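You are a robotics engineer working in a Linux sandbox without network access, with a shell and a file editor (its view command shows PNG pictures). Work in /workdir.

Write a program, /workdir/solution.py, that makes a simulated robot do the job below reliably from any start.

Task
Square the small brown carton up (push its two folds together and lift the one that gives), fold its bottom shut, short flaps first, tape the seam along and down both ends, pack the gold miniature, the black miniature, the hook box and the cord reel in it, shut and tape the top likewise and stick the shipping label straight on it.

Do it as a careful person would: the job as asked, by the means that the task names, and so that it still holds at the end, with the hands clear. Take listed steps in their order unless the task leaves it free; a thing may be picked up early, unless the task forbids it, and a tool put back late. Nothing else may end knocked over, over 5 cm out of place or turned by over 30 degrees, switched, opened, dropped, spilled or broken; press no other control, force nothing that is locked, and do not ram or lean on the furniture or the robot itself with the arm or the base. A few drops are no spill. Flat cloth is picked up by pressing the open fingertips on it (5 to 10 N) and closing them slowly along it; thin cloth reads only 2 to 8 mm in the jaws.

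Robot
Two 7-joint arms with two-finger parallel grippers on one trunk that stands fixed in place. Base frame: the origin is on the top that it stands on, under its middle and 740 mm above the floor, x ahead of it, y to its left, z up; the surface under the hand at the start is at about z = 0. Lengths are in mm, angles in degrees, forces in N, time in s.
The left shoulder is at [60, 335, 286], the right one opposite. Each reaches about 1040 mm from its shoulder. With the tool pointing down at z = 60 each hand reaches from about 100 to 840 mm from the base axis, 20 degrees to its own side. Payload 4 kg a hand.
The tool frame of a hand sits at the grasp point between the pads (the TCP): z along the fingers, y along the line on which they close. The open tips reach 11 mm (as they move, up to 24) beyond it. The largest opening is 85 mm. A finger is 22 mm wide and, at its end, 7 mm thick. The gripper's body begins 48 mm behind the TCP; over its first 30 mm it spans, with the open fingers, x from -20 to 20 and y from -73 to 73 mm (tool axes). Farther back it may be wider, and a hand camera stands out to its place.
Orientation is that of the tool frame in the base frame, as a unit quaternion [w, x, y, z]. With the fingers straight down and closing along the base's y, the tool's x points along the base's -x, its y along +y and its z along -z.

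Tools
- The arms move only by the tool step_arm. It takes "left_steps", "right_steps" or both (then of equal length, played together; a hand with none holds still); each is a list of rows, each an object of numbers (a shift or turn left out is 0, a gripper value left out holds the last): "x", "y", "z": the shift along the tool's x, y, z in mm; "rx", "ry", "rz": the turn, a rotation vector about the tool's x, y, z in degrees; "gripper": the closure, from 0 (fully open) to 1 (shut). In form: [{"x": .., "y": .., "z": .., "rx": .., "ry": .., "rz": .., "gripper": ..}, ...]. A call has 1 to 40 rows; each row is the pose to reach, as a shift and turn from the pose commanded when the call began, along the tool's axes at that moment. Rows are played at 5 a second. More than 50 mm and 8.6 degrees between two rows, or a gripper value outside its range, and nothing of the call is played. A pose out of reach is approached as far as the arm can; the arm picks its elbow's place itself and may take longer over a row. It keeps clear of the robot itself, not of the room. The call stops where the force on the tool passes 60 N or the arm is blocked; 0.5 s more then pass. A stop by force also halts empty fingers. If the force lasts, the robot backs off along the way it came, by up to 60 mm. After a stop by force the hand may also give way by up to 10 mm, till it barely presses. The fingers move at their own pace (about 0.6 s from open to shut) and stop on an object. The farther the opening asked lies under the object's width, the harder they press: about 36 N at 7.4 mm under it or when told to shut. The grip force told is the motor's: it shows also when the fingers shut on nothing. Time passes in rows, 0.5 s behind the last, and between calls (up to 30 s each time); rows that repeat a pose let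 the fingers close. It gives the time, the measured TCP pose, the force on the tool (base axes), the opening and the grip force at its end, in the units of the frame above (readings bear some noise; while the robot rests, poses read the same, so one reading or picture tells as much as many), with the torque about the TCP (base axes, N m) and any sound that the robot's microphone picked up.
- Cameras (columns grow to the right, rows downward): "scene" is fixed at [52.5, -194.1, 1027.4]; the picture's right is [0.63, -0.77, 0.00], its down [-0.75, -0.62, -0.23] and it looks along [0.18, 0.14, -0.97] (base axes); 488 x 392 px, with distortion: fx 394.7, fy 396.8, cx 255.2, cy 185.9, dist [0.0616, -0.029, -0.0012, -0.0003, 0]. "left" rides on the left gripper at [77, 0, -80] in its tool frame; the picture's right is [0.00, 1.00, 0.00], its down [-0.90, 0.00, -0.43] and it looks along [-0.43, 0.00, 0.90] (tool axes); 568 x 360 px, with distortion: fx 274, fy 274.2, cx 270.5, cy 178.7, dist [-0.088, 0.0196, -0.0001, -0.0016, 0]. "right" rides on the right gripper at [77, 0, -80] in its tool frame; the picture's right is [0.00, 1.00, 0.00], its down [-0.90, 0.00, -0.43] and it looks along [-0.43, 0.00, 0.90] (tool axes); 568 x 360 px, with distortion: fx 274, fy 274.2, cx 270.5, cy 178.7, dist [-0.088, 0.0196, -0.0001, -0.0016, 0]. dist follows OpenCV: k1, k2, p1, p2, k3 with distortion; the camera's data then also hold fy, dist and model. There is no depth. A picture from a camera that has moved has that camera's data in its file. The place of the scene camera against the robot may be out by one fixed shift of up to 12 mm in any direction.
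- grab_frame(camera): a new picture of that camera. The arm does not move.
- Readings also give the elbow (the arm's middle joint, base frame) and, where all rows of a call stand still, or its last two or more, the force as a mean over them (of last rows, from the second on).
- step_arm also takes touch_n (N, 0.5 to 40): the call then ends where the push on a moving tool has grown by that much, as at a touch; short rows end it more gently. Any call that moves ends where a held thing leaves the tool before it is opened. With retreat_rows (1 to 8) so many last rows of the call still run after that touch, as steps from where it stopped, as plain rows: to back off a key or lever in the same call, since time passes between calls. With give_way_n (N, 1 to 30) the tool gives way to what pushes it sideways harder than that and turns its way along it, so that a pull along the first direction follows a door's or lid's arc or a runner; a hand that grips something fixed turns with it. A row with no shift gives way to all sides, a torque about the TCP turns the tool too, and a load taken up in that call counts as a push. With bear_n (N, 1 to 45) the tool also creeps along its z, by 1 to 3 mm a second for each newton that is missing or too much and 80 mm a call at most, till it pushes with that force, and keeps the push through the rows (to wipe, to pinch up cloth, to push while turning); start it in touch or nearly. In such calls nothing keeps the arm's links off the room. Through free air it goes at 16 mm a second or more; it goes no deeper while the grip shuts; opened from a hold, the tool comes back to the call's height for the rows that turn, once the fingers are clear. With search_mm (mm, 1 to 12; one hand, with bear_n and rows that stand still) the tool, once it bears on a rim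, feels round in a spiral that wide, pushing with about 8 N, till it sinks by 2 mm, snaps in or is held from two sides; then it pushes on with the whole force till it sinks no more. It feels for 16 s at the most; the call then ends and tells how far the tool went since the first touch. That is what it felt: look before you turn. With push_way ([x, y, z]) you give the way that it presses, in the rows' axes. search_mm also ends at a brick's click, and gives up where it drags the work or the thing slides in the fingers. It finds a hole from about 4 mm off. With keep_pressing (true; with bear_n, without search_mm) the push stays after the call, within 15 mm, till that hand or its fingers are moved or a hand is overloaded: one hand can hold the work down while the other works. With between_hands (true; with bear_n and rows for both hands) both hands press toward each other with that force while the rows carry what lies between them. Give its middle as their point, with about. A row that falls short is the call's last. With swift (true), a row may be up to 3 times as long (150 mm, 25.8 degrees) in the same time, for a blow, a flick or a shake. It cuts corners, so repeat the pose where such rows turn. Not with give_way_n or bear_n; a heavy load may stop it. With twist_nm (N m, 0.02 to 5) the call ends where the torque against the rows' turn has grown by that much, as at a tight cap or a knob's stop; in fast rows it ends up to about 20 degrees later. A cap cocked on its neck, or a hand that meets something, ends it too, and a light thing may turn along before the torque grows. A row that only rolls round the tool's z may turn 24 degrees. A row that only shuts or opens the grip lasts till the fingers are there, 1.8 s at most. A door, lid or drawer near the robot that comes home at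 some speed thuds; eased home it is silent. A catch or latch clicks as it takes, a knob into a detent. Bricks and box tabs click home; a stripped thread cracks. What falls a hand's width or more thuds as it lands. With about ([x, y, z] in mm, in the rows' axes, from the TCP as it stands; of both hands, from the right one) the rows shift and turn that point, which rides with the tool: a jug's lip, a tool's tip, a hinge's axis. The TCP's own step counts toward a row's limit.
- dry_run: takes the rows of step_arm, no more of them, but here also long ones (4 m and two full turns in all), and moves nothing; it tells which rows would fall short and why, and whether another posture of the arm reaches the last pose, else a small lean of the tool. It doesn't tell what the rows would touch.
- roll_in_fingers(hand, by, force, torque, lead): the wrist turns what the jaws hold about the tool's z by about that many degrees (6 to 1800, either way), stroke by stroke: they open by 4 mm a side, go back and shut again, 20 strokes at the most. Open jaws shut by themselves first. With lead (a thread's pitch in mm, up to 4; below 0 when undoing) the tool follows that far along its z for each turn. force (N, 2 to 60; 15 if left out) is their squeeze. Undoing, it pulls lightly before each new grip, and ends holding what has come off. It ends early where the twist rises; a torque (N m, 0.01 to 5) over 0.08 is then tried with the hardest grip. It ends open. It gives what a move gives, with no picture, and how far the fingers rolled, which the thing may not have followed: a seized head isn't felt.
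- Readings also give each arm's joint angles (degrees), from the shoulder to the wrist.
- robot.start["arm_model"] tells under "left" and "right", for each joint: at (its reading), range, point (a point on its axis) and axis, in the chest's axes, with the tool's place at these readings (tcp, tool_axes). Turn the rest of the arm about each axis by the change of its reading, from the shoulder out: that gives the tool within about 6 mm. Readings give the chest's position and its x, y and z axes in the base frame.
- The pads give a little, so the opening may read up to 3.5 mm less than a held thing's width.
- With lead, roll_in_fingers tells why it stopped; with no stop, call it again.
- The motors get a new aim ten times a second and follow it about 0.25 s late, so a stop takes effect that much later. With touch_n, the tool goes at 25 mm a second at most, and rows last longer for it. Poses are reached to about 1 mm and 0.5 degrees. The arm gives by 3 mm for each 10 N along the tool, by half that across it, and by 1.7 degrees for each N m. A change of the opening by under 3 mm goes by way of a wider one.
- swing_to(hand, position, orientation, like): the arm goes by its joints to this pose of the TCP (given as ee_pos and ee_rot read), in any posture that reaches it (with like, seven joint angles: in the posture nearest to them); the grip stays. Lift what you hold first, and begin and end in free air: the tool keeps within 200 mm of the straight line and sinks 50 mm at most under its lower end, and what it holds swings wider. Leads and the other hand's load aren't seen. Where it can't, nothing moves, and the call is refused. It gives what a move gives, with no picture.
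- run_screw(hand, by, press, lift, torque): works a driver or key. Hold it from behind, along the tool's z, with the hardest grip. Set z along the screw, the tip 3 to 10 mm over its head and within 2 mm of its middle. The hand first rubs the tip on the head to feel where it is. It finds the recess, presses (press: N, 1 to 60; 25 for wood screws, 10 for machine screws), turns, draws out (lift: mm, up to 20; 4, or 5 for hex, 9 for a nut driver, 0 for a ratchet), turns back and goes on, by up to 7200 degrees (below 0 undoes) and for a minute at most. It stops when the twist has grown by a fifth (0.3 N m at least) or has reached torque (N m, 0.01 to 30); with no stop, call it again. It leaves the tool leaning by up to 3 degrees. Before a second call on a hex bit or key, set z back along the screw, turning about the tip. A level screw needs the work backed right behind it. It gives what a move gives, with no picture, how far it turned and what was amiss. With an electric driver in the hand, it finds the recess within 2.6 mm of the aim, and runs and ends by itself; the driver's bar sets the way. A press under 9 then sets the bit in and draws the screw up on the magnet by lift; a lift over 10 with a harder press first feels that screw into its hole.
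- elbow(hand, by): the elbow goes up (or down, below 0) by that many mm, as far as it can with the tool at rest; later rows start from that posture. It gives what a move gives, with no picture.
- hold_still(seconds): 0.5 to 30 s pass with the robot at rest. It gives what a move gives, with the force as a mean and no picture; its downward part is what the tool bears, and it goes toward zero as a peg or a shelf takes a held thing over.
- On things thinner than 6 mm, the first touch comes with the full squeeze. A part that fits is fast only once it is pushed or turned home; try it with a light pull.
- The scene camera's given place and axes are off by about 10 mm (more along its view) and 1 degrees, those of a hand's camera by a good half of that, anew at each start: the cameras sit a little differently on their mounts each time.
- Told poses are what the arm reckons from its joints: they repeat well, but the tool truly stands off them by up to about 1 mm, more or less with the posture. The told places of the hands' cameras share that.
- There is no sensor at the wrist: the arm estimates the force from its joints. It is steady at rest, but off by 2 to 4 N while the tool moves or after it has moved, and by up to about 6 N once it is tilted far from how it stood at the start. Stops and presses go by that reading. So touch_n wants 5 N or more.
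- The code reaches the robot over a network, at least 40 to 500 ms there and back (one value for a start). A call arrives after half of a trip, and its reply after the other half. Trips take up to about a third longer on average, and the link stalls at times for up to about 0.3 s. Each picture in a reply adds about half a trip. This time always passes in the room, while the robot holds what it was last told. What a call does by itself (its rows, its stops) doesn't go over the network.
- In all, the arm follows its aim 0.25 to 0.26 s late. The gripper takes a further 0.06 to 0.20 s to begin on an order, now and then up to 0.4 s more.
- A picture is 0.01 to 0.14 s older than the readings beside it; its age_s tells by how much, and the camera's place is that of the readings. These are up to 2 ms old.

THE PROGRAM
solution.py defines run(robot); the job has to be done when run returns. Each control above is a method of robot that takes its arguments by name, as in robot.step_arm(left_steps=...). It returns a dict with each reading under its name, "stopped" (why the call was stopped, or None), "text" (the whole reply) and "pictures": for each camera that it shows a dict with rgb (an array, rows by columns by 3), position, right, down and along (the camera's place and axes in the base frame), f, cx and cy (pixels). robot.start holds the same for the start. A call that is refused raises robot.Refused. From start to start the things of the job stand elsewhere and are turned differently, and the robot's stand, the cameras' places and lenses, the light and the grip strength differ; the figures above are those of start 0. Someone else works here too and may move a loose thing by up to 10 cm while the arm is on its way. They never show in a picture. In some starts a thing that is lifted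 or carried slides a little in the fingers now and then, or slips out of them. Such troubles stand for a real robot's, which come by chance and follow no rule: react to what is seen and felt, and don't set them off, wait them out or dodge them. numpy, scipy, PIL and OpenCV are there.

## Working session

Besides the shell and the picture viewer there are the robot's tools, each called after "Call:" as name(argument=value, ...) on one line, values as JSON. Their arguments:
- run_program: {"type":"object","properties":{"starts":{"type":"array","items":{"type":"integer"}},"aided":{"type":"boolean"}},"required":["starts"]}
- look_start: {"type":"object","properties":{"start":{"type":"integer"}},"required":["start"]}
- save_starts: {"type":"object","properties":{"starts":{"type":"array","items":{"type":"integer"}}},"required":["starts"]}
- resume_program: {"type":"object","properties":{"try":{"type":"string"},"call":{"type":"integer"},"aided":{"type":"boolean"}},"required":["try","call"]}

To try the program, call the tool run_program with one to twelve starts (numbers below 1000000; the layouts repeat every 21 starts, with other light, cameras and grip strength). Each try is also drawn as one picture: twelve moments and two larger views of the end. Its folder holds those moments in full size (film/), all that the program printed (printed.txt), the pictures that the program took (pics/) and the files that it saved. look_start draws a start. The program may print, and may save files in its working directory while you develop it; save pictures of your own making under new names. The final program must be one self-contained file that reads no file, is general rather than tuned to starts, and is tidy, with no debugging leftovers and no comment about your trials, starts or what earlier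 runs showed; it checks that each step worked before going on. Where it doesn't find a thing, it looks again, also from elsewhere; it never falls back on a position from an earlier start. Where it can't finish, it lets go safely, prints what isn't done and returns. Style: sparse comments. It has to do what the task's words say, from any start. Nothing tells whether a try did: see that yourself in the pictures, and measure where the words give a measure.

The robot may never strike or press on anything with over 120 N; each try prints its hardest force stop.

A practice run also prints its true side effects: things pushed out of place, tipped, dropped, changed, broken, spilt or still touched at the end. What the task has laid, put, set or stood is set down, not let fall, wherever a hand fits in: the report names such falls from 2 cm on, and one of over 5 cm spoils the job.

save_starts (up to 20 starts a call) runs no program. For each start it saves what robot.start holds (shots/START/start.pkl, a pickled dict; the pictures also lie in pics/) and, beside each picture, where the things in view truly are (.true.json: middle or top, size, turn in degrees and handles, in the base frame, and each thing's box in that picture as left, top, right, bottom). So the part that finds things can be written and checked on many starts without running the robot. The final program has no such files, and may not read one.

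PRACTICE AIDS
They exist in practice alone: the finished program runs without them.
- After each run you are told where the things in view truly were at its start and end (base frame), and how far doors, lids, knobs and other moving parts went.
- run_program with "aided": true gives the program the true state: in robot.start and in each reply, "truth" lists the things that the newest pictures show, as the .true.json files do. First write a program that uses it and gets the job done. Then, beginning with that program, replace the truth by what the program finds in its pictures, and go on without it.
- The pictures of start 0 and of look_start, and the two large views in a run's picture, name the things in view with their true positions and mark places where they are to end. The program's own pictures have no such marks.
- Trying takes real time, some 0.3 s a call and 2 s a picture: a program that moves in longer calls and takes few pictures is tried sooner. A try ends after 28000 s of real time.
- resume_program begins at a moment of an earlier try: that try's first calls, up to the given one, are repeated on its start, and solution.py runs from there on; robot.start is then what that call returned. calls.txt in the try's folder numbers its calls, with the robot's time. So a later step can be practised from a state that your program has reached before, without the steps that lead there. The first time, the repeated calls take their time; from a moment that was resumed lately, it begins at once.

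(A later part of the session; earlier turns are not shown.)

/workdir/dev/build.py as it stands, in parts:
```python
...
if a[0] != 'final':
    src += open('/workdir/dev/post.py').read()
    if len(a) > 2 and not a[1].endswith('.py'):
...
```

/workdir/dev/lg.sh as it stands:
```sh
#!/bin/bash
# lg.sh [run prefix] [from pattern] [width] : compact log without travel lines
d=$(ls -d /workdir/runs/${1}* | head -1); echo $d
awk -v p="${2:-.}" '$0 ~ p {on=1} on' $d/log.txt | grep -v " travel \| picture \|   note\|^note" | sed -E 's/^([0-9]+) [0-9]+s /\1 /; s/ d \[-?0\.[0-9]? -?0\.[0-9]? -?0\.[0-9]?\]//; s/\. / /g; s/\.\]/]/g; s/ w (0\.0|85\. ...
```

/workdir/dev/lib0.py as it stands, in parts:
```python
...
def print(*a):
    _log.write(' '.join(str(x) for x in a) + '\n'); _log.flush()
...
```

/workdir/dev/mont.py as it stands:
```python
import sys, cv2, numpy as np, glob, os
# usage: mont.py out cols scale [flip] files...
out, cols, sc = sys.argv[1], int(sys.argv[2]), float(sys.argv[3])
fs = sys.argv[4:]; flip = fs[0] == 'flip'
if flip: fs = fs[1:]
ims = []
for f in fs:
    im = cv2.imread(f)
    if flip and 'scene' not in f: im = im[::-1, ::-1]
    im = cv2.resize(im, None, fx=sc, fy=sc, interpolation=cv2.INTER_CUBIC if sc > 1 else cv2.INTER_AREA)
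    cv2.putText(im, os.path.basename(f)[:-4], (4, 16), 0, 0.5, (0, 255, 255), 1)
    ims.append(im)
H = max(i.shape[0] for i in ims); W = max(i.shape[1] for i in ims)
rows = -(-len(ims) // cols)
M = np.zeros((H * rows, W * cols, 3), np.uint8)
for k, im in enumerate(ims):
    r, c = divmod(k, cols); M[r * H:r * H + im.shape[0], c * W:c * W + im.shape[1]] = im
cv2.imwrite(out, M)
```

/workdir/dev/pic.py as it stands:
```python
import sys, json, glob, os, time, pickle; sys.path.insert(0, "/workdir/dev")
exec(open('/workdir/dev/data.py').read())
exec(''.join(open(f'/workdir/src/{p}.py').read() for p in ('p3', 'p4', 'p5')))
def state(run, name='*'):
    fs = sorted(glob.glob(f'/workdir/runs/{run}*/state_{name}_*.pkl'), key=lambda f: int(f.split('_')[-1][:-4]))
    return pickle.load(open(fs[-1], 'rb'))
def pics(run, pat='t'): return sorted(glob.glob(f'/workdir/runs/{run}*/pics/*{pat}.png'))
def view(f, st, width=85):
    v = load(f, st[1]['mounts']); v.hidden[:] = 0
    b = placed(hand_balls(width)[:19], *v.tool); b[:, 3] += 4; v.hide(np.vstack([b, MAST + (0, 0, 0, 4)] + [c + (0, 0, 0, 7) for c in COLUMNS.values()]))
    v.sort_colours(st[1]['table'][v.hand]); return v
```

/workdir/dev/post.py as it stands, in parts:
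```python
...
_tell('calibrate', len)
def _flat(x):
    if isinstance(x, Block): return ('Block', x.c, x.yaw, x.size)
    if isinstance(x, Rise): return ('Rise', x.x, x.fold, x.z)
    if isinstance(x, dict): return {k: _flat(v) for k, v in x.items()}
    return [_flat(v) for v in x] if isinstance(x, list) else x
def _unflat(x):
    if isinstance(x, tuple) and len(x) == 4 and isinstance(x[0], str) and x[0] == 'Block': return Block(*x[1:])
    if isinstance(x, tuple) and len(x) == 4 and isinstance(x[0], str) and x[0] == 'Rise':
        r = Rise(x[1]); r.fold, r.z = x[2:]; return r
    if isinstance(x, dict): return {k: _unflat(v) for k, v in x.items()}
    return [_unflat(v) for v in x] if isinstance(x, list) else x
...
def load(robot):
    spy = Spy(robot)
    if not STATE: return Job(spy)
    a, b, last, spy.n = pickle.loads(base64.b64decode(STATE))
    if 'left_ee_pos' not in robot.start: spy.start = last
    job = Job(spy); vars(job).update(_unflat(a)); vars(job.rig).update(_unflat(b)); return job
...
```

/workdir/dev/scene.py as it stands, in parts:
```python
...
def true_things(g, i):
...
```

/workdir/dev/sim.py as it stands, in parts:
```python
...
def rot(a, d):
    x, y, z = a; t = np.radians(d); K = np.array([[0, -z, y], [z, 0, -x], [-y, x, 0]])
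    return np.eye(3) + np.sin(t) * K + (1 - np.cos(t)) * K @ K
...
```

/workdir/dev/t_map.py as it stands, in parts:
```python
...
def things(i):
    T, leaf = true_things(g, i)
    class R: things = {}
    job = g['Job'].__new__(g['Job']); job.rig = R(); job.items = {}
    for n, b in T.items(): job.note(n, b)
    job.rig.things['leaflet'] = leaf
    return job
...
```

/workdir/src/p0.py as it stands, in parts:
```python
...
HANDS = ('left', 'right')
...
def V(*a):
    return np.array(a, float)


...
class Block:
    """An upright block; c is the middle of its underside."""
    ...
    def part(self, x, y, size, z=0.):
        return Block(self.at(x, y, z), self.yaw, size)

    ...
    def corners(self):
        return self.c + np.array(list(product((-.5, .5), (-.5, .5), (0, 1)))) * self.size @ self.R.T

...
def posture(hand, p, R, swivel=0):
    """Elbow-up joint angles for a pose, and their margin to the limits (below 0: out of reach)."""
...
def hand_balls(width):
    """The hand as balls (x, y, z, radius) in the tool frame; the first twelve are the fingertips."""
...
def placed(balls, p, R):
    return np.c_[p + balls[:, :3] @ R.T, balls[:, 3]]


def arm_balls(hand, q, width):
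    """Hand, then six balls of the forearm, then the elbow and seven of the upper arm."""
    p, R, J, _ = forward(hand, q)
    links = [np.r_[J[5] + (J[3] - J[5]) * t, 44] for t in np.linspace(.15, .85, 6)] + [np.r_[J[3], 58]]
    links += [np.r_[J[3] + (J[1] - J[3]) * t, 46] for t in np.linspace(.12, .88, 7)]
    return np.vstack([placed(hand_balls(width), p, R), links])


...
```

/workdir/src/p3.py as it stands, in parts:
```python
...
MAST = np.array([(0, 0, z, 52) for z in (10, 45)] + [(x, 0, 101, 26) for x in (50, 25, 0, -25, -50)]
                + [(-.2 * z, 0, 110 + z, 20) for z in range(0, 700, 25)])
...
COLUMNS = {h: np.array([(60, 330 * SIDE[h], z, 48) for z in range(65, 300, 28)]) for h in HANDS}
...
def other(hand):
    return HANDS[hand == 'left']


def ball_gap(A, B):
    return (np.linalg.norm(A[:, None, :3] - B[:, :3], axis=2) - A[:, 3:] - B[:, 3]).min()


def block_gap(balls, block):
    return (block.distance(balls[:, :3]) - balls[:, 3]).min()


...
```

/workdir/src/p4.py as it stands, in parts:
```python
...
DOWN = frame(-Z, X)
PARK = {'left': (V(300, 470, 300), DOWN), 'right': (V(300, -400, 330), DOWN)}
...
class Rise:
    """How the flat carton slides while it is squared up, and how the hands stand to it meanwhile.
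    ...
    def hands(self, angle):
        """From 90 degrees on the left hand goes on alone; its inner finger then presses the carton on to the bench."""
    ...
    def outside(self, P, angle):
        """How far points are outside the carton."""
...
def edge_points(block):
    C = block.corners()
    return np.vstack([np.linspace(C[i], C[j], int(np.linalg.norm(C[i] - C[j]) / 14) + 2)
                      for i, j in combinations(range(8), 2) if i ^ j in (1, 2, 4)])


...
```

View /workdir/m0.png

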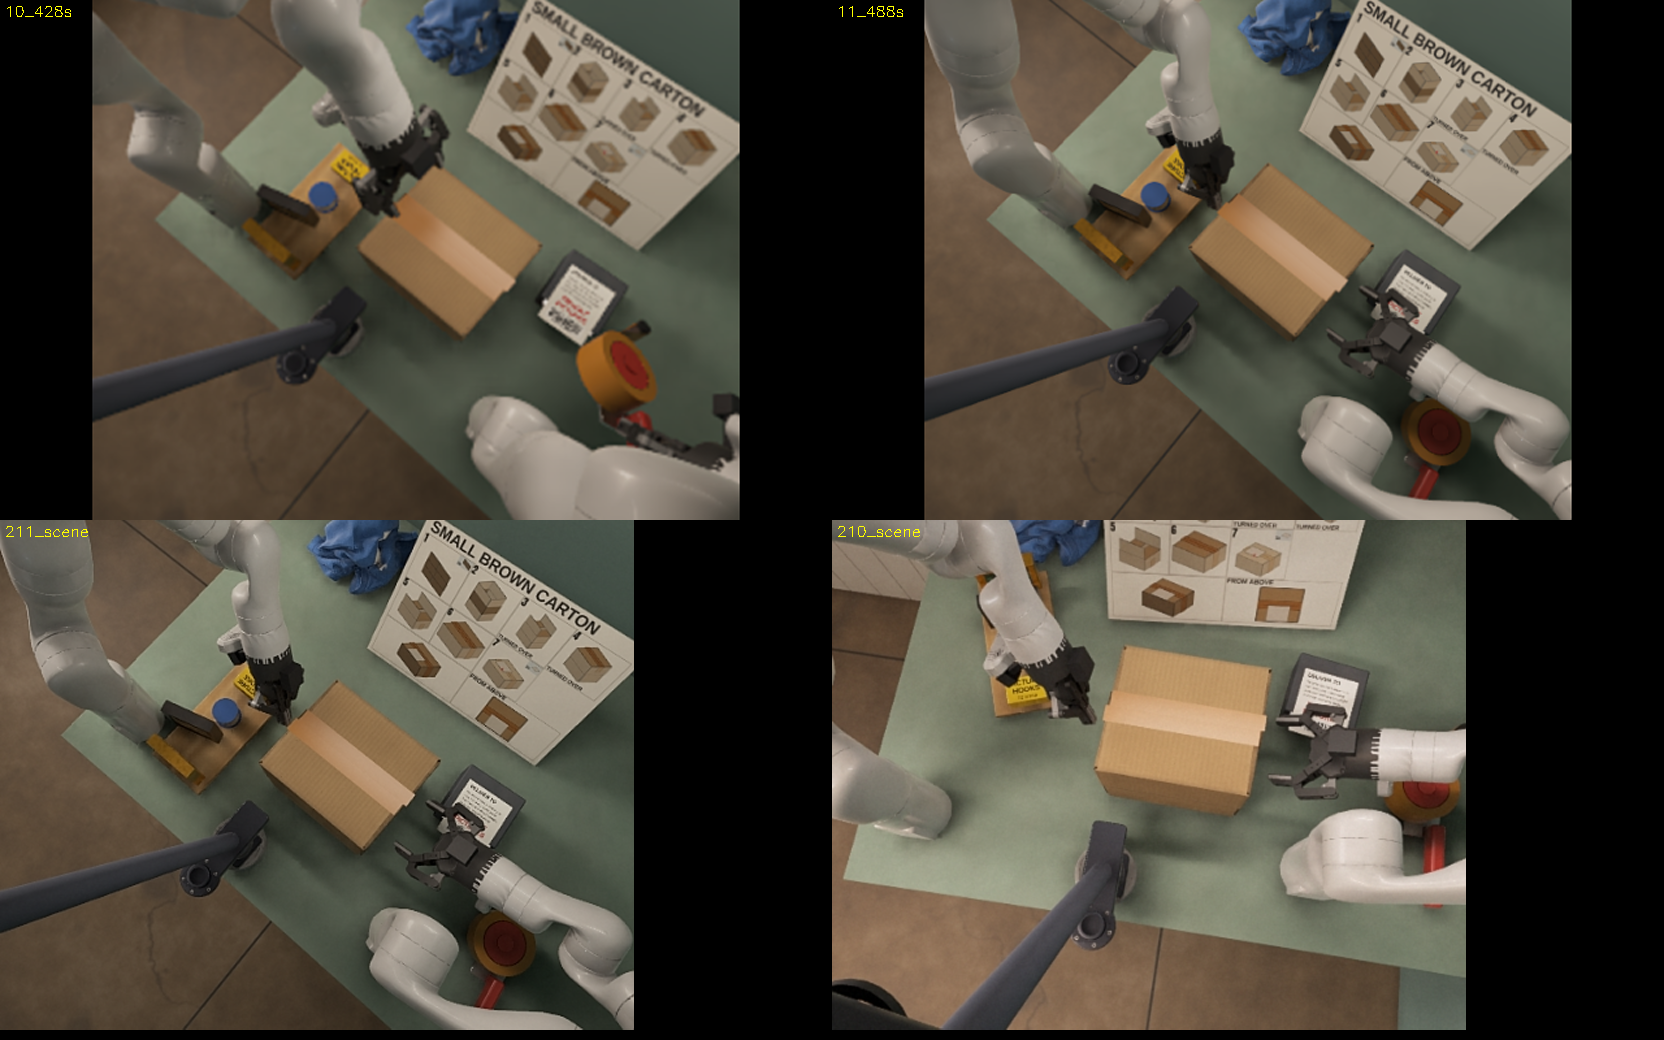

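```bash
cd /workdir; for s in 6 5; do grep "turn_over" runs/062_start$s/log.txt | grep " r \[" | cut -c1-150; grep -A3 "== 5" runs/062_start$s/log.txt | cut -c1-150; grep "note carton" runs/062_start$s/log.txt | sed -n 1,30p | awk '{printf "%s %s %s | ", $3,$4,$6}'; echo; done; python3 - <<'E'
import pickle,glob
for s in (5,6):
    for f in sorted(glob.glob(f'/workdir/runs/062_start{s}/state_*')):
        try: st=pickle.load(open(f,'rb'))
        except Exception as e: print(e); continue
        print(f[-18:], st[2]['right_joint angles'], st[2]['right_elbow'])
E
cat dev/lay.py | head -30; cat dev/scene.py | head -30
```

```text
184 475s turn_over:1445 travel r [223 -246 234] d [-0.2 0.3 -0.3] F [-1 3 -1] w 84.8 q [-52 24 0 142 -36 76 -10]
185 477s turn_over:1446 r [223 -246 234] d [-0.2 0.3 -0.3] F [-1 3 -1] w 84.8
186 479s turn_over:1447 r [223 -247 125] d [-0.3 -0. 0.1] F [-1 3 -2] w 84.8
187 484s turn_over:1448 r [224 -224 125] d [0.5 -0.5 0.2] F [0 2 -2] w 84.8
188 487s turn_over:1449 r [227 -222 125] d [2.4 -4.1 0.] F [0 -3 -1] w 85.8
190 498s turn_over:1454 r [222 -228 92] d [0.1 -3.3 -0.4] F [0 -4 -2] w 85.1
191 499s turn_over:1456 r [222 -227 84] d [0.3 -2.9 0.1] F [0 -5 -1] w 85.8
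192 501s turn_over:1458 r [222 -244 85] d [0.2 -0.5 -0.2] F [1 4 -2] w 84.8
193 503s turn_over:1459 r [241 -283 156] d [-0.6 -0.1 0.6] F [1 3 -3] w 84.8
== 5 pack it
199 519s park:1035 travel r [300 -400 330] d [0. 0.1 -0.1] F [0 1 0] w 84.8 q [-15 -8 2 110 0 78 16]
200 522s pack_one:1490 travel l [357 198 290] d [-0.1 -0.4 -0.3] F [0 1 2] w 85.1 q [25 4 1 106 0 70 -111]
201 523s pack_one:1491 l [356 199 193] d [-0.3 -0. 0.3] F [0 1 1] w 85.1
[129.5 -231.8 -11.2 | [169.8 -197.9 -16.3 | [172.6 -191.9 -17.5 | [254.1 -58. -27.5 | [254.1 -58. 62.5 | [222. -100. 0.0 | [221.7 -98.9 -0.1 | [221.7 -98.9 -0.1 | [235.9 -98.4 -1.6 | [228.2 -93.1 -1.8 | [222. -100. 0.0 | [221.5 -100.1 -1.9 | 
170 489s turn_over:1445 travel r [243 -250 235] d [-0. -0.2 0.4] F [4 1 -2] w 85.0 q [-48 25 1 138 -39 78 -11]
171 491s turn_over:1446 r [243 -250 235] d [-0. -0.2 0.4] F [4 1 -2] w 85.0
172 493s turn_over:1447 r [243 -250 124] d [0.1 -0.1 -0.4] F [3 2 -2] w 85.0
173 494s turn_over:1448 r [243 -227 124] d [-0.7 0. -0.6] F [4 1 -4] w 85.0
174 496s turn_over:1449 r [244 -225 125] d [1. -3.6 -0.1] F [5 -7 -2] w 85.4
176 507s turn_over:1454 r [243 -228 92] d [-0.2 -3.6 -1.] F [3 -7 -4] w 85.4
177 509s turn_over:1456 r [243 -228 84] d [0.4 -3.6 -0.1] F [4 -7 -2] w 85.4
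178 510s turn_over:1458 r [243 -244 85] d [0.2 -0.5 0.2] F [4 3 -3] w 85.0
179 513s turn_over:1459 r [262 -284 155] d [-0.5 -0.3 0.4] F [4 2 -4] w 85.0
== 5 pack it
186 530s park:1035 travel r [300 -400 330] d [0.4 0.3 -0.1] F [2 -1 -2] w 85.0 q [-15 -8 1 109 0 78 16]
187 533s pack_one:1490 travel l [304 115 290] d [-0.6 -0.2 -0.5] F [0 0 2] w 84.6 q [38 4 -4 106 0 70 -72]
188 535s pack_one:1491 l [305 115 193] d [-0. 0.2 -0.2] F [-1 2 2] w 84.6
[114. -167.1 -0.5 | [201.1 -150.7 -20.6 | [258.1 -79.8 -38.1 | [258.1 -79.8 51.9 | [243. -100. 0.0 | [240.3 -98.2 0.6 | [240.3 -98.2 0.6 | [255. -91.6 -2.9 | [246. -96.7 -1.2 | [243. -100. 0.0 | [240.9 -97. -0.9 | [240.6 -97.6 -1.4 | [240.6 -97.6 -1.4 | [241.9 -97.9 -1.8 | [241.5 -99.6 -1.9 | [240.6 -95.6 -3.5 | 
art5/state_0_0.pkl [-3.7, 20.1, -42.0, 85.7, 13.5, 79.4, 140.9] [200.0, -346.0, 681.9]
rt5/state_1_26.pkl [6.6, 1.9, -16.8, 102.1, -10.2, 79.8, 85.2] [72.1, -334.1, 706.2]
rt5/state_2_58.pkl [-47.0, 2.1, -24.1, 129.0, -27.0, 85.7, -100.9] [64.0, -343.0, 706.0]
rt5/state_3_87.pkl [0.2, 22.1, 0.3, 83.4, -11.5, 102.5, -92.2] [218.0, -335.1, 676.1]
t5/state_4_168.pkl [-50.3, 6.5, 2.0, 122.2, -35.2, 104.3, 152.1] [86.0, -370.0, 704.0]
t5/state_5_185.pkl [0.4, 22.0, 0.3, 83.5, -11.3, 102.3, -92.2] [217.0, -334.0, 676.1]
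t5/state_6_249.pkl [1.2, 21.0, 1.9, 84.9, -11.9, 101.6, -91.5] [211.0, -332.0, 679.0]
t5/state_7_328.pkl [-55.3, 18.5, -1.5, 130.9, -31.9, 87.2, 163.3] [132.0, -443.0, 685.0]
/state_end_369.pkl [-16.0, 13.2, 1.8, 111.4, -23.4, 92.7, -146.8] [151.1, -361.9, 694.9]
te_tape105_286.pkl [-19.2, -8.0, -2.1, 109.5, -0.5, 78.4, 17.6] [3.1, -315.8, 702.0]
te_tape199_124.pkl [-19.5, -7.9, -2.2, 109.4, -0.6, 78.5, 17.9] [4.0, -316.1, 703.0]
art6/state_0_0.pkl [-40.7, 25.7, -87.8, 87.1, 26.0, 91.5, 133.9] [186.2, -453.9, 667.9]
rt6/state_1_27.pkl [19.7, 1.5, -3.2, 102.3, -10.7, 80.0, 85.8] [72.0, -331.1, 706.0]
rt6/state_2_71.pkl [-49.2, 0.4, -34.3, 126.6, -28.4, 83.3, -98.6] [55.1, -334.0, 706.9]
rt6/state_3_98.pkl [2.2, 19.3, 3.1, 87.6, -11.8, 101.3, -91.2] [200.0, -330.1, 683.1]
t6/state_4_182.pkl [-49.2, 6.0, 6.1, 122.5, -32.5, 105.9, 153.6] [84.8, -367.9, 704.3]
t6/state_5_198.pkl [-0.1, 19.1, -0.2, 87.7, -11.2, 100.8, -92.3] [198.0, -336.1, 683.1]
te_tape199_137.pkl [-15.8, -7.9, 1.0, 109.6, 0.0, 78.4, 16.6] [3.0, -320.0, 703.0]
import json, numpy as np, cv2
def layout(i):
    d={}
    for c in ('scene','left','right'):
        for t in json.load(open(f'/workdir/shots/{i}/pics/000_{c}.true.json'))['things']: d[t['name']]=t
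    return d
def rect(c,sz,yaw):
    a=np.radians(yaw);u=np.array([np.cos(a),np.sin(a)]);v=np.array([-u[1],u[0]])
    return np.array([np.array(c[:2])+u*sz[0]/2*i+v*sz[1]/2*j for i,j in((1,1),(1,-1),(-1,-1),(-1,1))])
def carton(d):
    t=d['small brown carton inside'];a=np.radians(t['yaw']);u=np.array([np.cos(a),np.sin(a)]);v=np.array([-u[1],u[0]])
    return np.array(t['top'][:2])+v*45+u*95,t['yaw']
if __name__=='__main__':
    ims=[]
    for i in range(20):
        d=layout(i); im=np.full((300,460,3),255,np.uint8)
        P=lambda p:np.round(np.c_[(420-np.atleast_2d(p)[:,1])*.42,(620-np.atleast_2d(p)[:,0])*.42]).astype(np.int32)
        for g in range(-600,700,100):
            cv2.polylines(im,[P([[g,-700],[g,500]]),P([[-100,g],[700,g]])],False,(235,235,235) if g else (200,200,200))
        for n in ('order board','carton leaflet','label feeder','gold miniature','black miniature','red tape gun'):
            if n in d: cv2.polylines(im,[P(rect(d[n]['centre'],d[n]['size'],d[n]['yaw']))],True,(0,0,0))
        c,y=carton(d); cv2.polylines(im,[P(rect(c,(410,291),y))],True,(0,100,200),2)
        for p in ((0,0),(60,330),(60,-330)): cv2.circle(im,tuple(P(p)[0].tolist()),21,(200,0,0),1)
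        cv2.putText(im,str(i),(5,20),0,.7,(0,0,255),2); ims.append(im)
    cv2.imwrite('/workdir/a.png',np.vstack([np.hstack(ims[r*4:r*4+4]) for r in range(5)]))
"""true layouts as the program's things"""
import sys; sys.path.insert(0, '/workdir/dev')
from lay import layout, carton
GUNS = {0: (138, -496, 6), 10: (200, -533, 1), 14: (203, -459, 2), 3: (146, -528, -5), 7: (125, -512, 0), 5: (130, -481, 5)}
def true_things(g, i):
    L = layout(i); B = g['Block']; wrap = g['wrap']; np = g['np']
    flat = B((*carton(L)[0], 0), carton(L)[1] + 90, g['FLAT'])
    if i in GUNS: x, y, yaw = GUNS[i]
    elif np.linalg.norm(flat.c[:2] - (115, -166)) < 2: x, y, yaw = GUNS[5]
    else:
        x, y, yaw = 130, -440, 0
        while B((x, y, 0), yaw, (307, 125, 58)).gap(flat) < 28: y -= 1
    if 'order board' not in L:
        a, h = L['gold miniature'], L['hook box']; c = np.array(a['centre']) * .484 + np.array(h['centre']) * .516
        L['order board'] = dict(centre=list(c), yaw=a['yaw'])
    blk = lambda n, z, size, dy=0: B((*L[n]['centre'][:2], z), wrap(L[n]['yaw'] + dy), size)
    T = {'carton': flat, 'label': blk('shipping label', 75, g['LABEL'], 90), 'tape gun': B((x, y, 0), yaw, (307, 125, 58)), 'board': blk('order board', 0, g['BOARD'])}
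    T.update({n: blk(n, 11, s) for n, (_, s) in g['ITEMS'].items()})
    return T, [blk('carton leaflet', 0, (0, 0, 0), 90).part(13 * n, 0, (192 - 26 * n, 440, 45), 45 * n) for n in range(6)]
```

```bash
cd /workdir; python3 - <<'E'
exec(open('/workdir/dev/pic.py').read())
from scene import true_things
g=globals()
for i in range(20):
    T,leaf=true_things(g,i); l=T['label']; f=l.part(30,0,(110,116,75),-75).corners(); b=T['board'].corners(); k=b[:,1].argmin()
    lf=leaf[0].corners()
    print(i,'label',l.c[:2],round(l.yaw),'minx %.0f'%l.corners()[:,0].min(),'feeder maxy %.0f minx %.0f'%(f[:,1].max(),f[:,0].min()),'board low',b[k,:2],'leaf foot %.0f'%lf[:,0].min(),'gun',T['tape gun'].c[:2],'hook',T['hook box'].c[:2],round(T['hook box'].yaw),'gold',T['gold miniature'].c[:2],'reel',T['cord reel'].c[:2])
E
sed -n 1,200p dev/sim.py
```

```text
0 label [ 312. -312.] 4 minx 252 feeder maxy -248 minx 283 board low [287.8 126.7] leaf foot 479 gun [ 138. -496.] hook [257. 192.] 89 gold [ 44. 195.] reel [178. 193.]
1 label [ 323. -316.] -9 minx 260 feeder maxy -255 minx 289 board low [284.5 122.6] leaf foot 463 gun [ 130. -472.] hook [294. 194.] -71 gold [495. 265.] reel [368. 220.]
2 label [ 323. -306.] -2 minx 264 feeder maxy -247 minx 296 board low [427.8  88.5] leaf foot 437 gun [ 130. -504.] hook [197. 175.] -95 gold [409. 155.] reel [275. 168.]
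3 label [ 323. -329.] 2 minx 264 feeder maxy -268 minx 296 board low [297.  77.] leaf foot 449 gun [ 146. -528.] hook [231. 315.] -180 gold [233. 102.] reel [232. 236.]
4 label [ 339. -307.] -1 minx 281 feeder maxy -249 minx 313 board low [334.4  36.3] leaf foot 476 gun [ 130. -495.] hook [279.  83.] -14 gold [329. 290.] reel [298. 160.]
5 label [ 339. -346.] 0 minx 282 feeder maxy -288 minx 314 board low [262.2  62.6] leaf foot 444 gun [ 130. -481.] hook [200. 302.] -150 gold [305. 116.] reel [239. 233.]
6 label [ 317. -354.] -12 minx 252 feeder maxy -292 minx 280 board low [377.4 133. ] leaf foot 427 gun [ 130. -549.] hook [143. 211.] -93 gold [355. 199.] reel [222. 207.]
7 label [ 338. -343.] -2 minx 279 feeder maxy -284 minx 311 board low [152.4  66.3] leaf foot 457 gun [ 125. -512.] hook [167. 138.] -75 gold [373. 191.] reel [243. 158.]
8 label [ 339. -346.] 0 minx 282 feeder maxy -288 minx 314 board low [386.8 148.7] leaf foot 444 gun [ 130. -481.] hook [356. 213.] 89 gold [143. 219.] reel [277. 215.]
9 label [ 339. -346.] 0 minx 282 feeder maxy -288 minx 314 board low [280.2  70.8] leaf foot 444 gun [ 130. -481.] hook [279. 143.] -63 gold [469. 240.] reel [350. 179.]
10 label [ 321. -366.] 7 minx 259 feeder maxy -298 minx 289 board low [54.3 53. ] leaf foot 472 gun [ 200. -533.] hook [ 71. 124.] -77 gold [278. 171.] reel [148. 142.]
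11 label [ 329. -326.] 6 minx 268 feeder maxy -259 minx 298 board low [365.6  52.3] leaf foot 440 gun [ 130. -440.] hook [334. 297.] 172 gold [305.  86.] reel [323. 219.]
12 label [ 339. -346.] 0 minx 282 feeder maxy -288 minx 314 board low [399.   79.5] leaf foot 444 gun [ 130. -481.] hook [415. 150.] 51 gold [250. 284.] reel [354. 200.]
13 label [ 339. -346.] 0 minx 282 feeder maxy -288 minx 314 board low [170.9  97.7] leaf foot 444 gun [ 130. -481.] hook [404. 179.] 94 gold [191. 164.] reel [325. 174.]
14 label [ 320. -266.] -3 minx 261 feeder maxy -207 minx 292 board low [347.8 110.5] leaf foot 474 gun [ 203. -459.] hook [117. 196.] -95 gold [329. 177.] reel [195. 189.]
15 label [ 329. -327.] 2 minx 270 feeder maxy -266 minx 302 board low [247.   58.3] leaf foot 434 gun [ 130. -518.] hook [301. 300.] 152 gold [202. 111.] reel [264. 229.]
16 label [ 339. -346.] 0 minx 282 feeder maxy -288 minx 314 board low [397.8  58.8] leaf foot 444 gun [ 130. -481.] hook [343. 107.] -15 gold [398. 312.] reel [364. 183.]
17 label [ 325. -318.] 6 minx 264 feeder maxy -251 minx 294 board low [140.9 142. ] leaf foot 451 gun [ 130. -513.] hook [165. 211.] -83 gold [376. 236.] reel [243. 220.]
18 label [ 339. -346.] 0 minx 282 feeder maxy -288 minx 314 board low [128.6  89. ] leaf foot 444 gun [ 130. -481.] hook [363. 166.] 93 gold [150. 155.] reel [284. 162.]
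19 label [ 339. -346.] 0 minx 282 feeder maxy -288 minx 314 board low [368.6  54.7] leaf foot 457 gun [ 130. -527.] hook [167. 196.] -110 gold [368. 125.] reel [241. 170.]
"""offline kinematic stand-in for the robot: min-norm IK + clearance report."""
import numpy as np, pickle, sys
from scipy.spatial.transform import Rotation as Rot
sys.path.insert(0, '/workdir/dev')
from lay import layout
X, Y, Z = np.eye(3)
def rot(a, d):
    x, y, z = a; t = np.radians(d); K = np.array([[0, -z, y], [z, 0, -x], [-y, x, 0]])
    return np.eye(3) + np.sin(t) * K + (1 - np.cos(t)) * K @ K
def rv(R):
    v = np.array([R[2, 1] - R[1, 2], R[0, 2] - R[2, 0], R[1, 0] - R[0, 1]]) / 2; s = np.linalg.norm(v); c = (np.trace(R) - 1) / 2
    if c < -0.9: return Rot.from_matrix(R).as_rotvec()
    return v * (np.arctan2(s, c) / s if s > 1e-9 else 1)
def rm(v):
    a = np.linalg.norm(v); return rot(v / a, np.degrees(a)) if a > 1e-9 else np.eye(3)
JP = np.array([[60, 330, 157.6], [60, 335.4, 285.9], [60, 341.8, 496.3], [60, 335.4, 706.6], [60, 329, 915], [60, 328.8, 1021], [60, 328.7, 1188.4], [60, 328.7, 1330.5]])
JA = np.array([-Z, Y, Z, Y, Z, Y, Z])
LO = np.array([-175, -126, -175, 2, -175, -117, -175.]); HI = np.array([175, 126, 175, 145, 175, 117, 175.])
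def fk(h, q):
    m = np.array([1, 1 if h == 'left' else -1, 1]); P = JP * m; A = JA * m * m[1]
    R = np.eye(3); p = P[0]; pts = []; axes = []
    for j in range(7):
        pts.append(p); axes.append(R @ A[j]); R = R @ rot(A[j], q[j]); p = p + R @ (P[j + 1] - P[j])
    return p, R @ np.diag([-1., -1, 1]), np.array(pts), np.array(axes)
def track(h, q, pt, Rt, its=3):
    for it in range(its):
        p1, R1, pts, ax = fk(h, q)
        e = np.r_[(pt - p1) / 300, rv(Rt @ R1.T)]
        if np.abs(e).max() < 3e-4: break
        J = np.vstack([np.cross(ax, p1 - pts).T / 300, ax.T])
        dq = J.T @ np.linalg.solve(J @ J.T + 2e-4 * np.eye(6), e)
        q = q + np.degrees(dq * min(1, 0.3 / np.abs(dq).max()))
    return q
def spheres(h, q, w):
    p, R, pts, ax = fk(h, q); r = np.interp(w, [0, 20, 45, 65, 85], [24, 23.7, 21.5, 17.5, 11]); k = 43 + w * 0.12
    S = [(x, s * (w / 2 + 4), z, 5.5, 0) for s in (-1, 1) for x in (-6, 6) for z in (r - 5, r - 18, r - 32)]
    S += [(0, s * (w / 2 + 12), r - 48, 14, 1) for s in (-1, 1)] + [(0, y, -65, 20, 1) for y in (-k, -k / 2, 0, k / 2, k)]
    S += [(0, 0, -105, 40, 2), (0, 0, -135, 42, 2), (80, 0, -88, 19, 3), (55, 0, -105, 16, 3), (42, 20, -152, 25, 4), (42, -20, -152, 25, 4)]
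    S += [(0, 0, z, 42, 5) for z in (-180, -225, -270)] + [(0, 0, -309, 50, 5)]
    S = np.array(S); S[:, :3] = p + S[:, :3] @ R.T
    A = [np.r_[pts[5] + (pts[3] - pts[5]) * t, 44, 6] for t in np.linspace(.15, .85, 6)] + [np.r_[pts[3], 58, 7]]
    A += [np.r_[pts[3] + (pts[1] - pts[3]) * t, 46, 8] for t in np.linspace(.12, .88, 7)]
    A += [np.r_[pts[1][:2], z, 48, 9] for z in (286, 230, 175, 120, 70)]
    return np.vstack([S, A])
PART = 'finger knuckle body camera bump wrist forearm elbow upper column'.split()
def dbox(P, c, R, half):
    d = np.abs((P - c) @ R) - half
    return np.linalg.norm(np.maximum(d, 0), axis=1) + np.minimum(d.max(1), 0)
def dseg(P, a, b):
    t = np.clip((P - a) @ (b - a) / ((b - a) @ (b - a)), 0, 1); return np.linalg.norm(P - a - t[:, None] * (b - a), axis=1)
class Refused(Exception): pass
class Fake:
    Refused = Refused
    def __init__(s, i, verbose=True):
        s.start = pickle.load(open(f'/workdir/shots/{i}/start.pkl', 'rb')); s.L = L = layout(i); L.setdefault('red tape gun', dict(name='red tape gun', centre=[130, -481, 29], size=[307, 125, 58], yaw=5)); s.start['truth'] = list(L.values())
        s.q = {h: np.array(s.start[h + '_joint angles'], float) for h in ('left', 'right')}; s.w = {'left': 85., 'right': 85.}
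        s.cmd = {h: fk(h, s.q[h])[:2] for h in s.q}; s.t = 0; s.verbose = verbose; s.worst = {}; s.tag = ''
        s.obs = {'table': lambda P: P[:, 2], 'rwall': lambda P: P[:, 1] + 700, 'bwall': lambda P: 750 - P[:, 0],
                 'cabinet': lambda P: dbox(P, np.array([630, 0, 1085.]), np.eye(3), np.array([300, 1000, 300.])),
                 'mast': lambda P: np.minimum(np.minimum(dseg(P, np.zeros(3), 60 * Z) - 52, dbox(P, np.array([20, 0, 100.]), np.eye(3), np.array([60, 45, 12.]))), dseg(P, 100 * Z, np.array([-165, 0, 900.])) - 24)}
        for n, t in L.items():
            if n in ('shipping label', 'label feeder', 'gold miniature', 'black miniature', 'hook box', 'cord reel', 'order board', 'red tape gun'):
                s.obs[n] = lambda P, t=t: dbox(P, np.array(t['centre']), rot(Z, t['yaw']), np.array(t['size']) / 2)
        t = L['carton leaflet']
        def leaf(P, t=t):
            Q = (P - np.r_[t['centre'][:2], 0]) @ rot(Z, t['yaw'])
            d = np.c_[np.abs(Q[:, 0]) - 210, (np.abs(Q[:, 1]) * 265 + Q[:, 2] * 96 - 96 * 265) / 282, Q[:, 2] - 265]
            return np.linalg.norm(np.maximum(d, 0), axis=1) + np.minimum(d.max(1), 0)
        s.obs['leaflet'] = leaf; s.carton = None; s.load = {}; s.path = []
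    def note(s, k, v):
        if v < s.now.get(k, 1e9): s.now[k] = v
    def check(s, hands):
        S = {h: spheres(h, s.q[h], s.w[h]) for h in s.q}
        for h, (pts) in s.load.items():
            p, R = fk(h, s.q[h])[:2]; S[h] = np.vstack([S[h], np.c_[p + pts[:, :3] @ R.T, pts[:, 3], np.zeros(len(pts))]])
        for h in hands:
            A = S[h]; A = A[A[:, 4] < 9]
            for n, f in s.obs.items():
                d = f(A[:, :3]) - A[:, 3]
                if n == 'table': d[A[:, 4] == 0] += 99
                i = d.argmin(); s.note(f'{h[0]}.{PART[int(A[i, 4])]}/{n}', d[i])
            if s.carton is not None:
                B = A[A[:, 4] > 0]; d = dbox(B[:, :3], *s.carton) - B[:, 3]; i = d.argmin(); s.note(f'{h[0]}.{PART[int(B[i, 4])]}/carton', d[i] + 10)
            B = A[A[:, 4] <= 5]; C = S[h][S[h][:, 4] >= 8]
            d = np.linalg.norm(B[:, None, :3] - C[None, :, :3], axis=2) - B[:, 3:4] - C[:, 3]; s.note(f'{h[0]}.self', d.min() - 10)
            m = np.minimum(s.q[h] - LO, HI - s.q[h]); s.note(f'{h[0]}.q{m.argmin() + 1}', m.min() + 6 if m.min() < 3 else 99)
            s.note(f'{h[0]}.short', 21 - np.linalg.norm(fk(h, s.q[h])[0] - s.aim[h]) / 2)
        A, B = S['left'], S['right']; d = np.linalg.norm(A[:, None, :3] - B[None, :, :3], axis=2) - A[:, 3:4] - B[:, 3]
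        i, j = np.unravel_index(d.argmin(), d.shape); s.note(f'arms {PART[int(A[i, 4])]}/{PART[int(B[j, 4])]}', d.min() - 5)
    def reply(s, hands=(), what=''):
        r = {'stopped': None, 'text': '', 'time': s.t, 'pictures': {}, 'truth': s.start['truth']}
        for h in s.q:
            p, R, pts, _ = fk(h, s.q[h]); x, y, z, w = Rot.from_matrix(R).as_quat()
            r.update({h + '_ee_pos': p, h + '_ee_rot': [w, x, y, z], h + '_force': [0, 0, 0], h + '_torque': [0, 0, 0], h + '_grip_width': s.w[h], h + '_grip_force': 0, h + '_joint angles': s.q[h].copy(), h + '_elbow': pts[3]})
        if hands:
            bad = {k: v for k, v in s.now.items() if v < 20}
            for k, v in bad.items(): s.worst[s.tag, k] = min(v, s.worst.get((s.tag, k), 99))
            if s.verbose: print(f'{s.t:6.1f} {s.tag} {what}', *[f"{h[0]}{np.round(s.q[h]).astype(int).tolist()}".replace(' ', '') for h in hands], *[f'{k}={v:.0f}' for k, v in bad.items()])
        return r
    def step_arm(s, left_steps=None, right_steps=None, **kw):
        rows = {h: x for h, x in (('left', left_steps), ('right', right_steps)) if x}; s.now = {}; base = dict(s.cmd); s.aim = {}
        n = len(next(iter(rows.values()))); assert n <= 40
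        for i in range(n):
            for h in rows:
                r = rows[h][i]; p0, R0 = base[h]
                p = p0 + R0 @ [r.get(k, 0) for k in 'xyz']; R = R0 @ rm(np.radians([r.get(k, 0) for k in ('rx', 'ry', 'rz')]))
                a = np.degrees(rv(s.cmd[h][1].T @ R))
                assert np.linalg.norm(p - s.cmd[h][0]) <= 50 and (np.linalg.norm(a) <= 8.6 or (np.hypot(*a[:2]) < .01 and abs(a[2]) <= 24)), 'row too long'
                s.q[h] = track(h, s.q[h], p, R, 5); s.cmd[h] = p, R; s.aim[h] = p
                if 'gripper' in r: s.w[h] = 85 * (1 - r['gripper'])
            s.check(list(rows)); s.t += 0.2
        s.t += 0.7
        return s.reply(list(rows))
    def swing_to(s, hand, position, orientation, like=None):
        w, x, y, z = orientation; R = Rot.from_quat([x, y, z, w]).as_matrix(); p = np.array(position); s.now = {}
        q1 = track(hand, np.array(like if like is not None else s.q[hand], float), p, R, 40); q0 = s.q[hand]; s.aim = {}
        for k in np.linspace(0, 1, 15):
            s.q[hand] = q0 + (q1 - q0) * k; s.aim[hand] = p if k == 1 else fk(hand, s.q[hand])[0]; s.check([hand])
        s.cmd[hand] = p, R; s.t += 1 + np.abs(q1 - q0).max() / 20
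        return s.reply([hand], 'swing')
    def grab_frame(s, camera): return {'pictures': {}, 'truth': s.start['truth'], 'time': s.t}
    def hold_still(s, seconds): s.t += seconds; return s.reply()
if __name__ == '__main__':
    import os; src = open(sys.argv[1]).read(); os.chdir('/tmp')
    for i in map(int, sys.argv[2:]):
        g = {'SIM': True}; exec(src, g); f = Fake(i, len(sys.argv) == 3); g['run'](f)
        if not f.verbose: print(i, f'{f.t:.0f}s', *[f'{t}:{k}={v:.0f}' for (t, k), v in f.worst.items() if v < 12])
```

```bash
cd /workdir; python3 - <<'E'
exec(open('/workdir/dev/pic.py').read())
for c,yaw in (((231,315),180),((301,300),152),((143,211),-93),((71,124),-77),((117,196),-95),((44,195),89)):
  hold=83 if c[0]==44 else 31
  for hand in HANDS:
    for turn in (0,180):
        R=rot(Z,yaw+turn)@DOWN
        q,m=posture(hand,V(*c,hold),R); q2,m2=posture(hand,V(*c,290),R)
        A=arm_balls(hand,q,67); o=other(hand); B=arm_balls(o,posture(o,*PARK[o])[0],85)
        print(c,hand,turn,np.round(q),round(m),round(m2),'mast %.0f own %.0f othercol %.0f otherarm %.0f'%(ball_gap(A,MAST),ball_gap(A[:-14],np.vstack([A[-7:],COLUMNS[hand]])),ball_gap(A,COLUMNS[o]),ball_gap(A,B)))
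E
grep -n "pack_one.* r " runs/062_start6/log.txt | cut -c1-150 | head -20;  Q=1 python3 dev/sim2.py 14; tail -5 /tmp/s14/log.txt;  Q=1 python3 dev/sim2.py 11; tail -5 /tmp/s11/log.txt
```

```text
(231, 315) left 0 [  5.  29.   0. 157.   0.  -6. 175.] -12 0 mast 274 own 25 othercol 550 otherarm 574
(231, 315) left 180 [  5.  29.   0. 157.   0.  -6.  -5.] -12 21 mast 274 own 30 othercol 550 otherarm 574
(231, 315) right 0 [ 75.  64.   0.  49.  -0.  66. 105.] 47 -90 mast 139 own 254 othercol 25 otherarm 56
(231, 315) right 180 [ 75.  64.   0.  49.   0.  66. -75.] 47 -90 mast 139 own 254 othercol 81 otherarm 56
(301, 300) left 0 [   7.   29.    0.  144.    0.    7. -159.] 1 16 mast 290 own 90 othercol 556 otherarm 568
(301, 300) left 180 [  7.  29.   0. 144.  -0.   7.  21.] 1 28 mast 290 own 90 othercol 556 otherarm 568
(301, 300) right 0 [69. 66.  0. 47. -0. 68. 83.] 45 -90 mast 165 own 255 othercol 104 otherarm 49
(301, 300) right 180 [ 69.  66.   0.  46.  -0.  68. -97.] 44 -90 mast 165 own 255 othercol 150 otherarm 49
(143, 211) left 0 [ 55.  31.   0. 162.  -0. -13.  38.] -17 19 mast 114 own 2 othercol 401 otherarm 398
(143, 211) left 180 [  55.   31.    0.  162.   -0.  -13. -142.] -17 19 mast 165 own 2 othercol 452 otherarm 398
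(143, 211) right 0 [  81.   50.    0.   84.   -0.   46. -174.] 1 1 mast 114 own 228 othercol 53 otherarm 55
(143, 211) right 180 [81. 50.  0. 84.  0. 46.  6.] 61 33 mast 123 own 228 othercol 27 otherarm 55
(71, 124) left 0 [ 87.  29.   0. 151.  -0.   1.  -9.] -6 24 mast 18 own 59 othercol 310 otherarm 340
(71, 124) left 180 [ 87.  29.   0. 151.   0.   1. 170.] -6 5 mast 52 own 59 othercol 359 otherarm 340
(71, 124) right 0 [  88.   41.    0.  105.   -0.   34. -165.] 10 10 mast 18 own 210 othercol 115 otherarm 114
(71, 124) right 180 [ 88.  41.   0. 105.   0.  34.  15.] 40 42 mast 52 own 210 othercol 61 otherarm 114
(117, 196) left 0 [ 66.  31.   0. 162.   0. -13.  29.] -17 19 mast 87 own 3 othercol 382 otherarm 364
(117, 196) left 180 [  66.   31.    0.  162.    0.  -13. -151.] -17 19 mast 142 own 3 othercol 434 otherarm 364
(117, 196) right 0 [  84.   48.    0.   88.    0.   44. -179.] -4 -4 mast 87 own 224 othercol 56 otherarm 55
(117, 196) right 180 [84. 48.  0. 88. -0. 44.  1.] 57 35 mast 111 own 224 othercol 17 otherarm 55
(44, 195) left 0 [ 96.  10.   0. 158.   0.  12. 175.] -13 0 mast 134 own -10 othercol 435 otherarm 430
(44, 195) left 180 [ 96.  10.   0. 158.  -0.  12.  -5.] -13 18 mast 88 own 22 othercol 378 otherarm 413
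(44, 195) right 0 [92. 43.  0. 88. -0. 50. -3.] 57 36 mast 74 own 225 othercol -10 otherarm 41
(44, 195) right 180 [ 92.  43.   0.  88.   0.  50. 177.] -2 -2 mast 74 own 225 othercol 46 otherarm 41
348:216 560s pack_one:1490 travel r [292 203 289] d [-0.2 0.1 -0.7] F [-1 0 0] w 84.8 q [65 40 -2 53 2 88 20]
349:217 561s pack_one:1491 r [292 202 192] d [0. -0.3 -0.5] F [0 1 0] w 84.8
354:219 563s pack_one:1498 r [292 202 121] d [0.4 -0.4 -0.3] F [-1 1 1] w 46.1
355:220 566s pack_one:1499 r [291 202 83] d [-0.1 0.1 0.] F [0 0 1] w 46.1
356:221 567s pack_one:1499 r [291 202 83] d [-0.3 -0.2 -0.3] F [0 0 1] w 24.0
358:222 569s pack_one:1506 r [291 202 301] d [-0.8 -0.7 -0.2] F [0 0 -2] w 24.0
360:224 574s pack_one:1508 travel r [201 -145 301] d [0.2 -0.5 -0.1] F [0 1 -1] w 24.0 q [51 -10 -1 116 0 73 36]
361:225 576s pack_one:1509 r [200 -145 105] d [-0.8 -0.3 -0.3] F [0 1 0] w 24.0
363:226 579s pack_one:1510 r [200 -145 79] d [-0.2 -0.4 0.3] F [0 1 0] w 24.0
365:227 580s pack_one:1514 r [200 -145 79] d [-0.2 -0.2 0.1] F [0 1 1] w 32.3
367:228 582s pack_one:1515 r [210 -145 260] d [-0.1 -0.4 0.] F [0 0 -1] w 32.3
369:230 587s pack_one:1490 travel r [144 212 290] d [-0.1 0.5 -0.5] F [0 -1 0] w 32.3 q [80 34 -3 62 2 84 5]
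371:231 588s pack_one:1491 r [144 212 172] d [0. 0. 0.] F [-1 0 0] w 85.1
TROUBLE a place is out of reach of the right hand
14 289s cpu 17  [139.7 -127.3 -8.5] [230. -110.8 -11.2] 0.8 hover_over_flat*1155*:r.self=-10 square1221:r.knuckle/label=4 stand1243:l.knuckle/black miniature=1 fold_long_flaps1324:l.wrist/mast=2 fold_long_flaps1326:arms camera/knuckle=4
89 280s view_top:1126 travel r [258 -216 384] d [0. 0. -0.] F [0 0 0] w 85.0 q [-9 5 0 103 -29 105 -162]
note carton [222.7 -48.8 0.] 0.0 [197. 228. 199.]
90 289s park:1035 travel r [300 -400 330] d [0. -0. -0.] F [0 0 0] w 85.0 q [-17 -8 0 110 0 78 17]
90 289s approach:1059 travel r [300 -400 330] d [0. -0. -0.] F [0 0 0] w 85.0 q [-17 -8 0 110 0 78 17]
TROUBLE a place is out of reach of the right hand
TROUBLE a place is out of reach of the right hand
11 283s cpu 19  [179.7 -123.9 -16.3] [183.8 -153.2 -28.8] 3.0 hover_over_flat*1155*:r.self=-3 lift_fold1194:l.camera/gold miniature=3 stand1244:l.knuckle/gold miniature=1 fold_long_flaps1326:arms camera/knuckle=4
90 273s view_top:1126 travel r [265 -267 384] d [-0. 0. -0.] F [0 0 0] w 85.0 q [-17 7 0 100 -24 109 -155]
note carton [229.6 -100. 0.] 0.0 [197. 228. 199.]
91 283s park:1035 travel r [300 -400 330] d [0. -0. -0.] F [0 0 0] w 85.0 q [-17 -8 0 110 0 78 17]
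91 283s approach:1059 travel r [300 -400 330] d [0. -0. -0.] F [0 0 0] w 85.0 q [-17 -8 0 110 0 78 17]
TROUBLE a place is out of reach of the right hand
```

```bash
cd /workdir; bash dev/lg.sh 062_start0 "== 1" 200 | head -48; grep "note tape gun" runs/062*/log.txt | cut -c1-100 | awk -F: '!s[$1]++'
```

```text
/workdir/runs/062_start0
== 1 square the carton up
= plan_rise [128.1 -165.1 -5.7] [199.6 -127.1 -19.4] 10.2
31 hover_over_flat:1156 l [156 -185 141] F [1 3 0]
= find_flat [117.8 -201 0] -8.7 [293 406 12] q [0.7]
34 slide:1169 l [156 -185 36] F [-1 3 4]
35 slide:1170 l [156 -187 23] d [-0.2 -2.2 6.4] F [-2 4 12] w 86.0
36 slide:1172 l [165 -148 122]
T W=2 body[135,-75,2]/-94/0
T W=2
= find_flat [127.4 -170.8 0] -4.0 [293 406 12] q [0.72]
= plan_rise [127.4 -170.8 -4] [200 -127.1 -19.3] 9.0
43 hover_over_flat:1156 l [173 26 159] F [0 4 2] w 45.2
43 hover_over_flat:1156 r [157 -398 155]
T W=2 body[135,-75,2]/-94/0
= find_flat [128.6 -169.7 0] -4.6 [293 406 12] q [0.4]
46 lift_fold:1191 l [173 25 50] F [0 4 2] w 45.2
46 lift_fold:1191 r [157 -397 45]
47 lift_fold:1192 l [173 26 38] w 45.2
47 lift_fold:1192 r [157 -397 25]
48 lift_fold:1194 TOUCH l [173 26 29] F [-2 4 3] w 45.2
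49 lift_fold:1198 l [174 26 30] F [0 4 -2] w 45.2
49 lift_fold:1198 r [158 -390 25]
50 lift_fold:1199 TOUCH l [173 15 30] F [-1 3 0] w 45.2
T W=2 body[135,-77,2]/-94/0
51 lift_fold:1202 l [171 16 29] d [-0.9 9.8 -0.4] F [0 19 6] w 47.6
51 lift_fold:1202 r [159 -386 26] d [0.7 -5.4 0.2] F [-2 -20 2]
T W=2 body[133,-73,2]/-94/0
52 lift_fold:1203 l [170 18 57] d [-2.1 9.4 -3] F [0 17 -1] w 47.3
52 lift_fold:1203 r [159 -384 25] d [0.8 -4.3 -0.4] F [0 -17 0]
T W=5 body[133,-72,18]/-93/6
54 square:1218 l [444 74 199] d [1.9 1.7 1.8] F [2 8 -1] w 46.1
54 square:1218 r [222 -167 27] d [-1.9 0.2 -0.5] F [-5 -3 -2]
T W=53 black[119,223,51]/105/0 body[385,60,87]/-135/50
55 square:1221 l [295 42 244] d [2.2 1.1 5.2] F [3 7 10] w 46.8
55 square:1221 r [238 -144 31] d [1.5 -1.5 -0.2] F [0 -9 -3]
T W=101 bT=5 body[273,71,113]/67/95
56 STOP stopped in row 3 (left hand): the held thing left the tool; the commanded pose is now the measured one ('l', [294.5, 40.4, 242.6], [0.3, 4.3, 5.2]) ('r', [229.2, -162.0, 63.8], [-1.0, -1.4, -0
57 square:1222 l [294 40 240] d [1.6 -0.5 1.6] F [1 3 4] w 46.4
57 square:1222 r [219 -192 283]
T W=96 body[272,69,113]/69/96
57 square:1222 r [219 -192 283]
58 square:1224 l [247 -90 189] F [0 4 3] w 44.9
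T W=134 body[250,7,84]/70/135
59 square:1225 l [292 41 240] d [-0.2 0.1 1.3] F [0 1 5] w 46.4
T W=97 body[272,69,113]/70/97
== 2 stand it up
60 stand:1237 r [174 -154 179]
runs/062_start0/log.txt:note tape gun [138. -496.7 0.] 6.6 [307. 125. 58.]
runs/062_start1/log.txt:note tape gun [181.7 -507.4 0.] 0.2 [307. 125. 58.]
runs/062_start5/log.txt:note tape gun [129. -480.2 0.] 5.2 [307. 125. 58.]
runs/062_start6/log.txt:note tape gun [212.3 -526.1 0.] -2.0 [307. 125. 58.]
```

```bash
cd /workdir; python3 - <<'E'
exec(open('/workdir/dev/pic.py').read())
exec(open('/workdir/dev/post.py').read().split('def _unflat')[0].split('def _flat')[0][:0])
def un(x):
    if isinstance(x,tuple) and len(x)==4 and isinstance(x[0],str):
        if x[0]=='Block': return Block(*x[1:])
        r=Rise(x[1]); r.fold,r.z=x[2:]; return r
    if isinstance(x,dict): return {k:un(v) for k,v in x.items()}
    return [un(v) for v in x] if isinstance(x,list) else x
st=state('062_start0','2'); j=un(st[0]); things=un(st[1])['things']; rise=j['rise']; print(rise.knots, rise.x[12:], rise.fold)
P=edge_points(things['black miniature'][0])
for a in range(0,60,2):
    p,R,w=rise.hands(a)[0]; B=placed(hand_balls(45),p,R)
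    print(a,'%.0f'%rise.outside(P,a).min(),'%.0f'%block_gap(B,things['black miniature'][0]),end=' | ')
E
python3 dev/mont.py m0.png 2 1.2 runs/062_start0/film/{03,04}*
```

```text
[[ 127.4 -170.8   -4. ]
 [ 226.9  -23.6  -33.7]
 [ 289.2  -37.7  -44.7]
 [ 200.  -127.1  -19.3]] [31.9 31.5 -0.7  0.  -0.4  0.4 -0.9  0.6 18. ] 204.42112629020926
0 105 72 | 2 105 72 | 4 105 72 | 6 105 71 | 8 105 72 | 10 84 83 | 12 61 100 | 14 36 122 | 16 9 142 | 18 -0 162 | 20 9 176 | 22 21 189 | 24 30 203 | 26 36 218 | 28 42 226 | 30 48 235 | 32 54 243 | 34 60 252 | 36 66 260 | 38 71 269 | 40 77 278 | 42 82 286 | 44 87 295 | 46 92 304 | 48 97 312 | 50 102 321 | 52 101 317 | 54 100 313 | 56 99 309 | 58 98 305 | 
```

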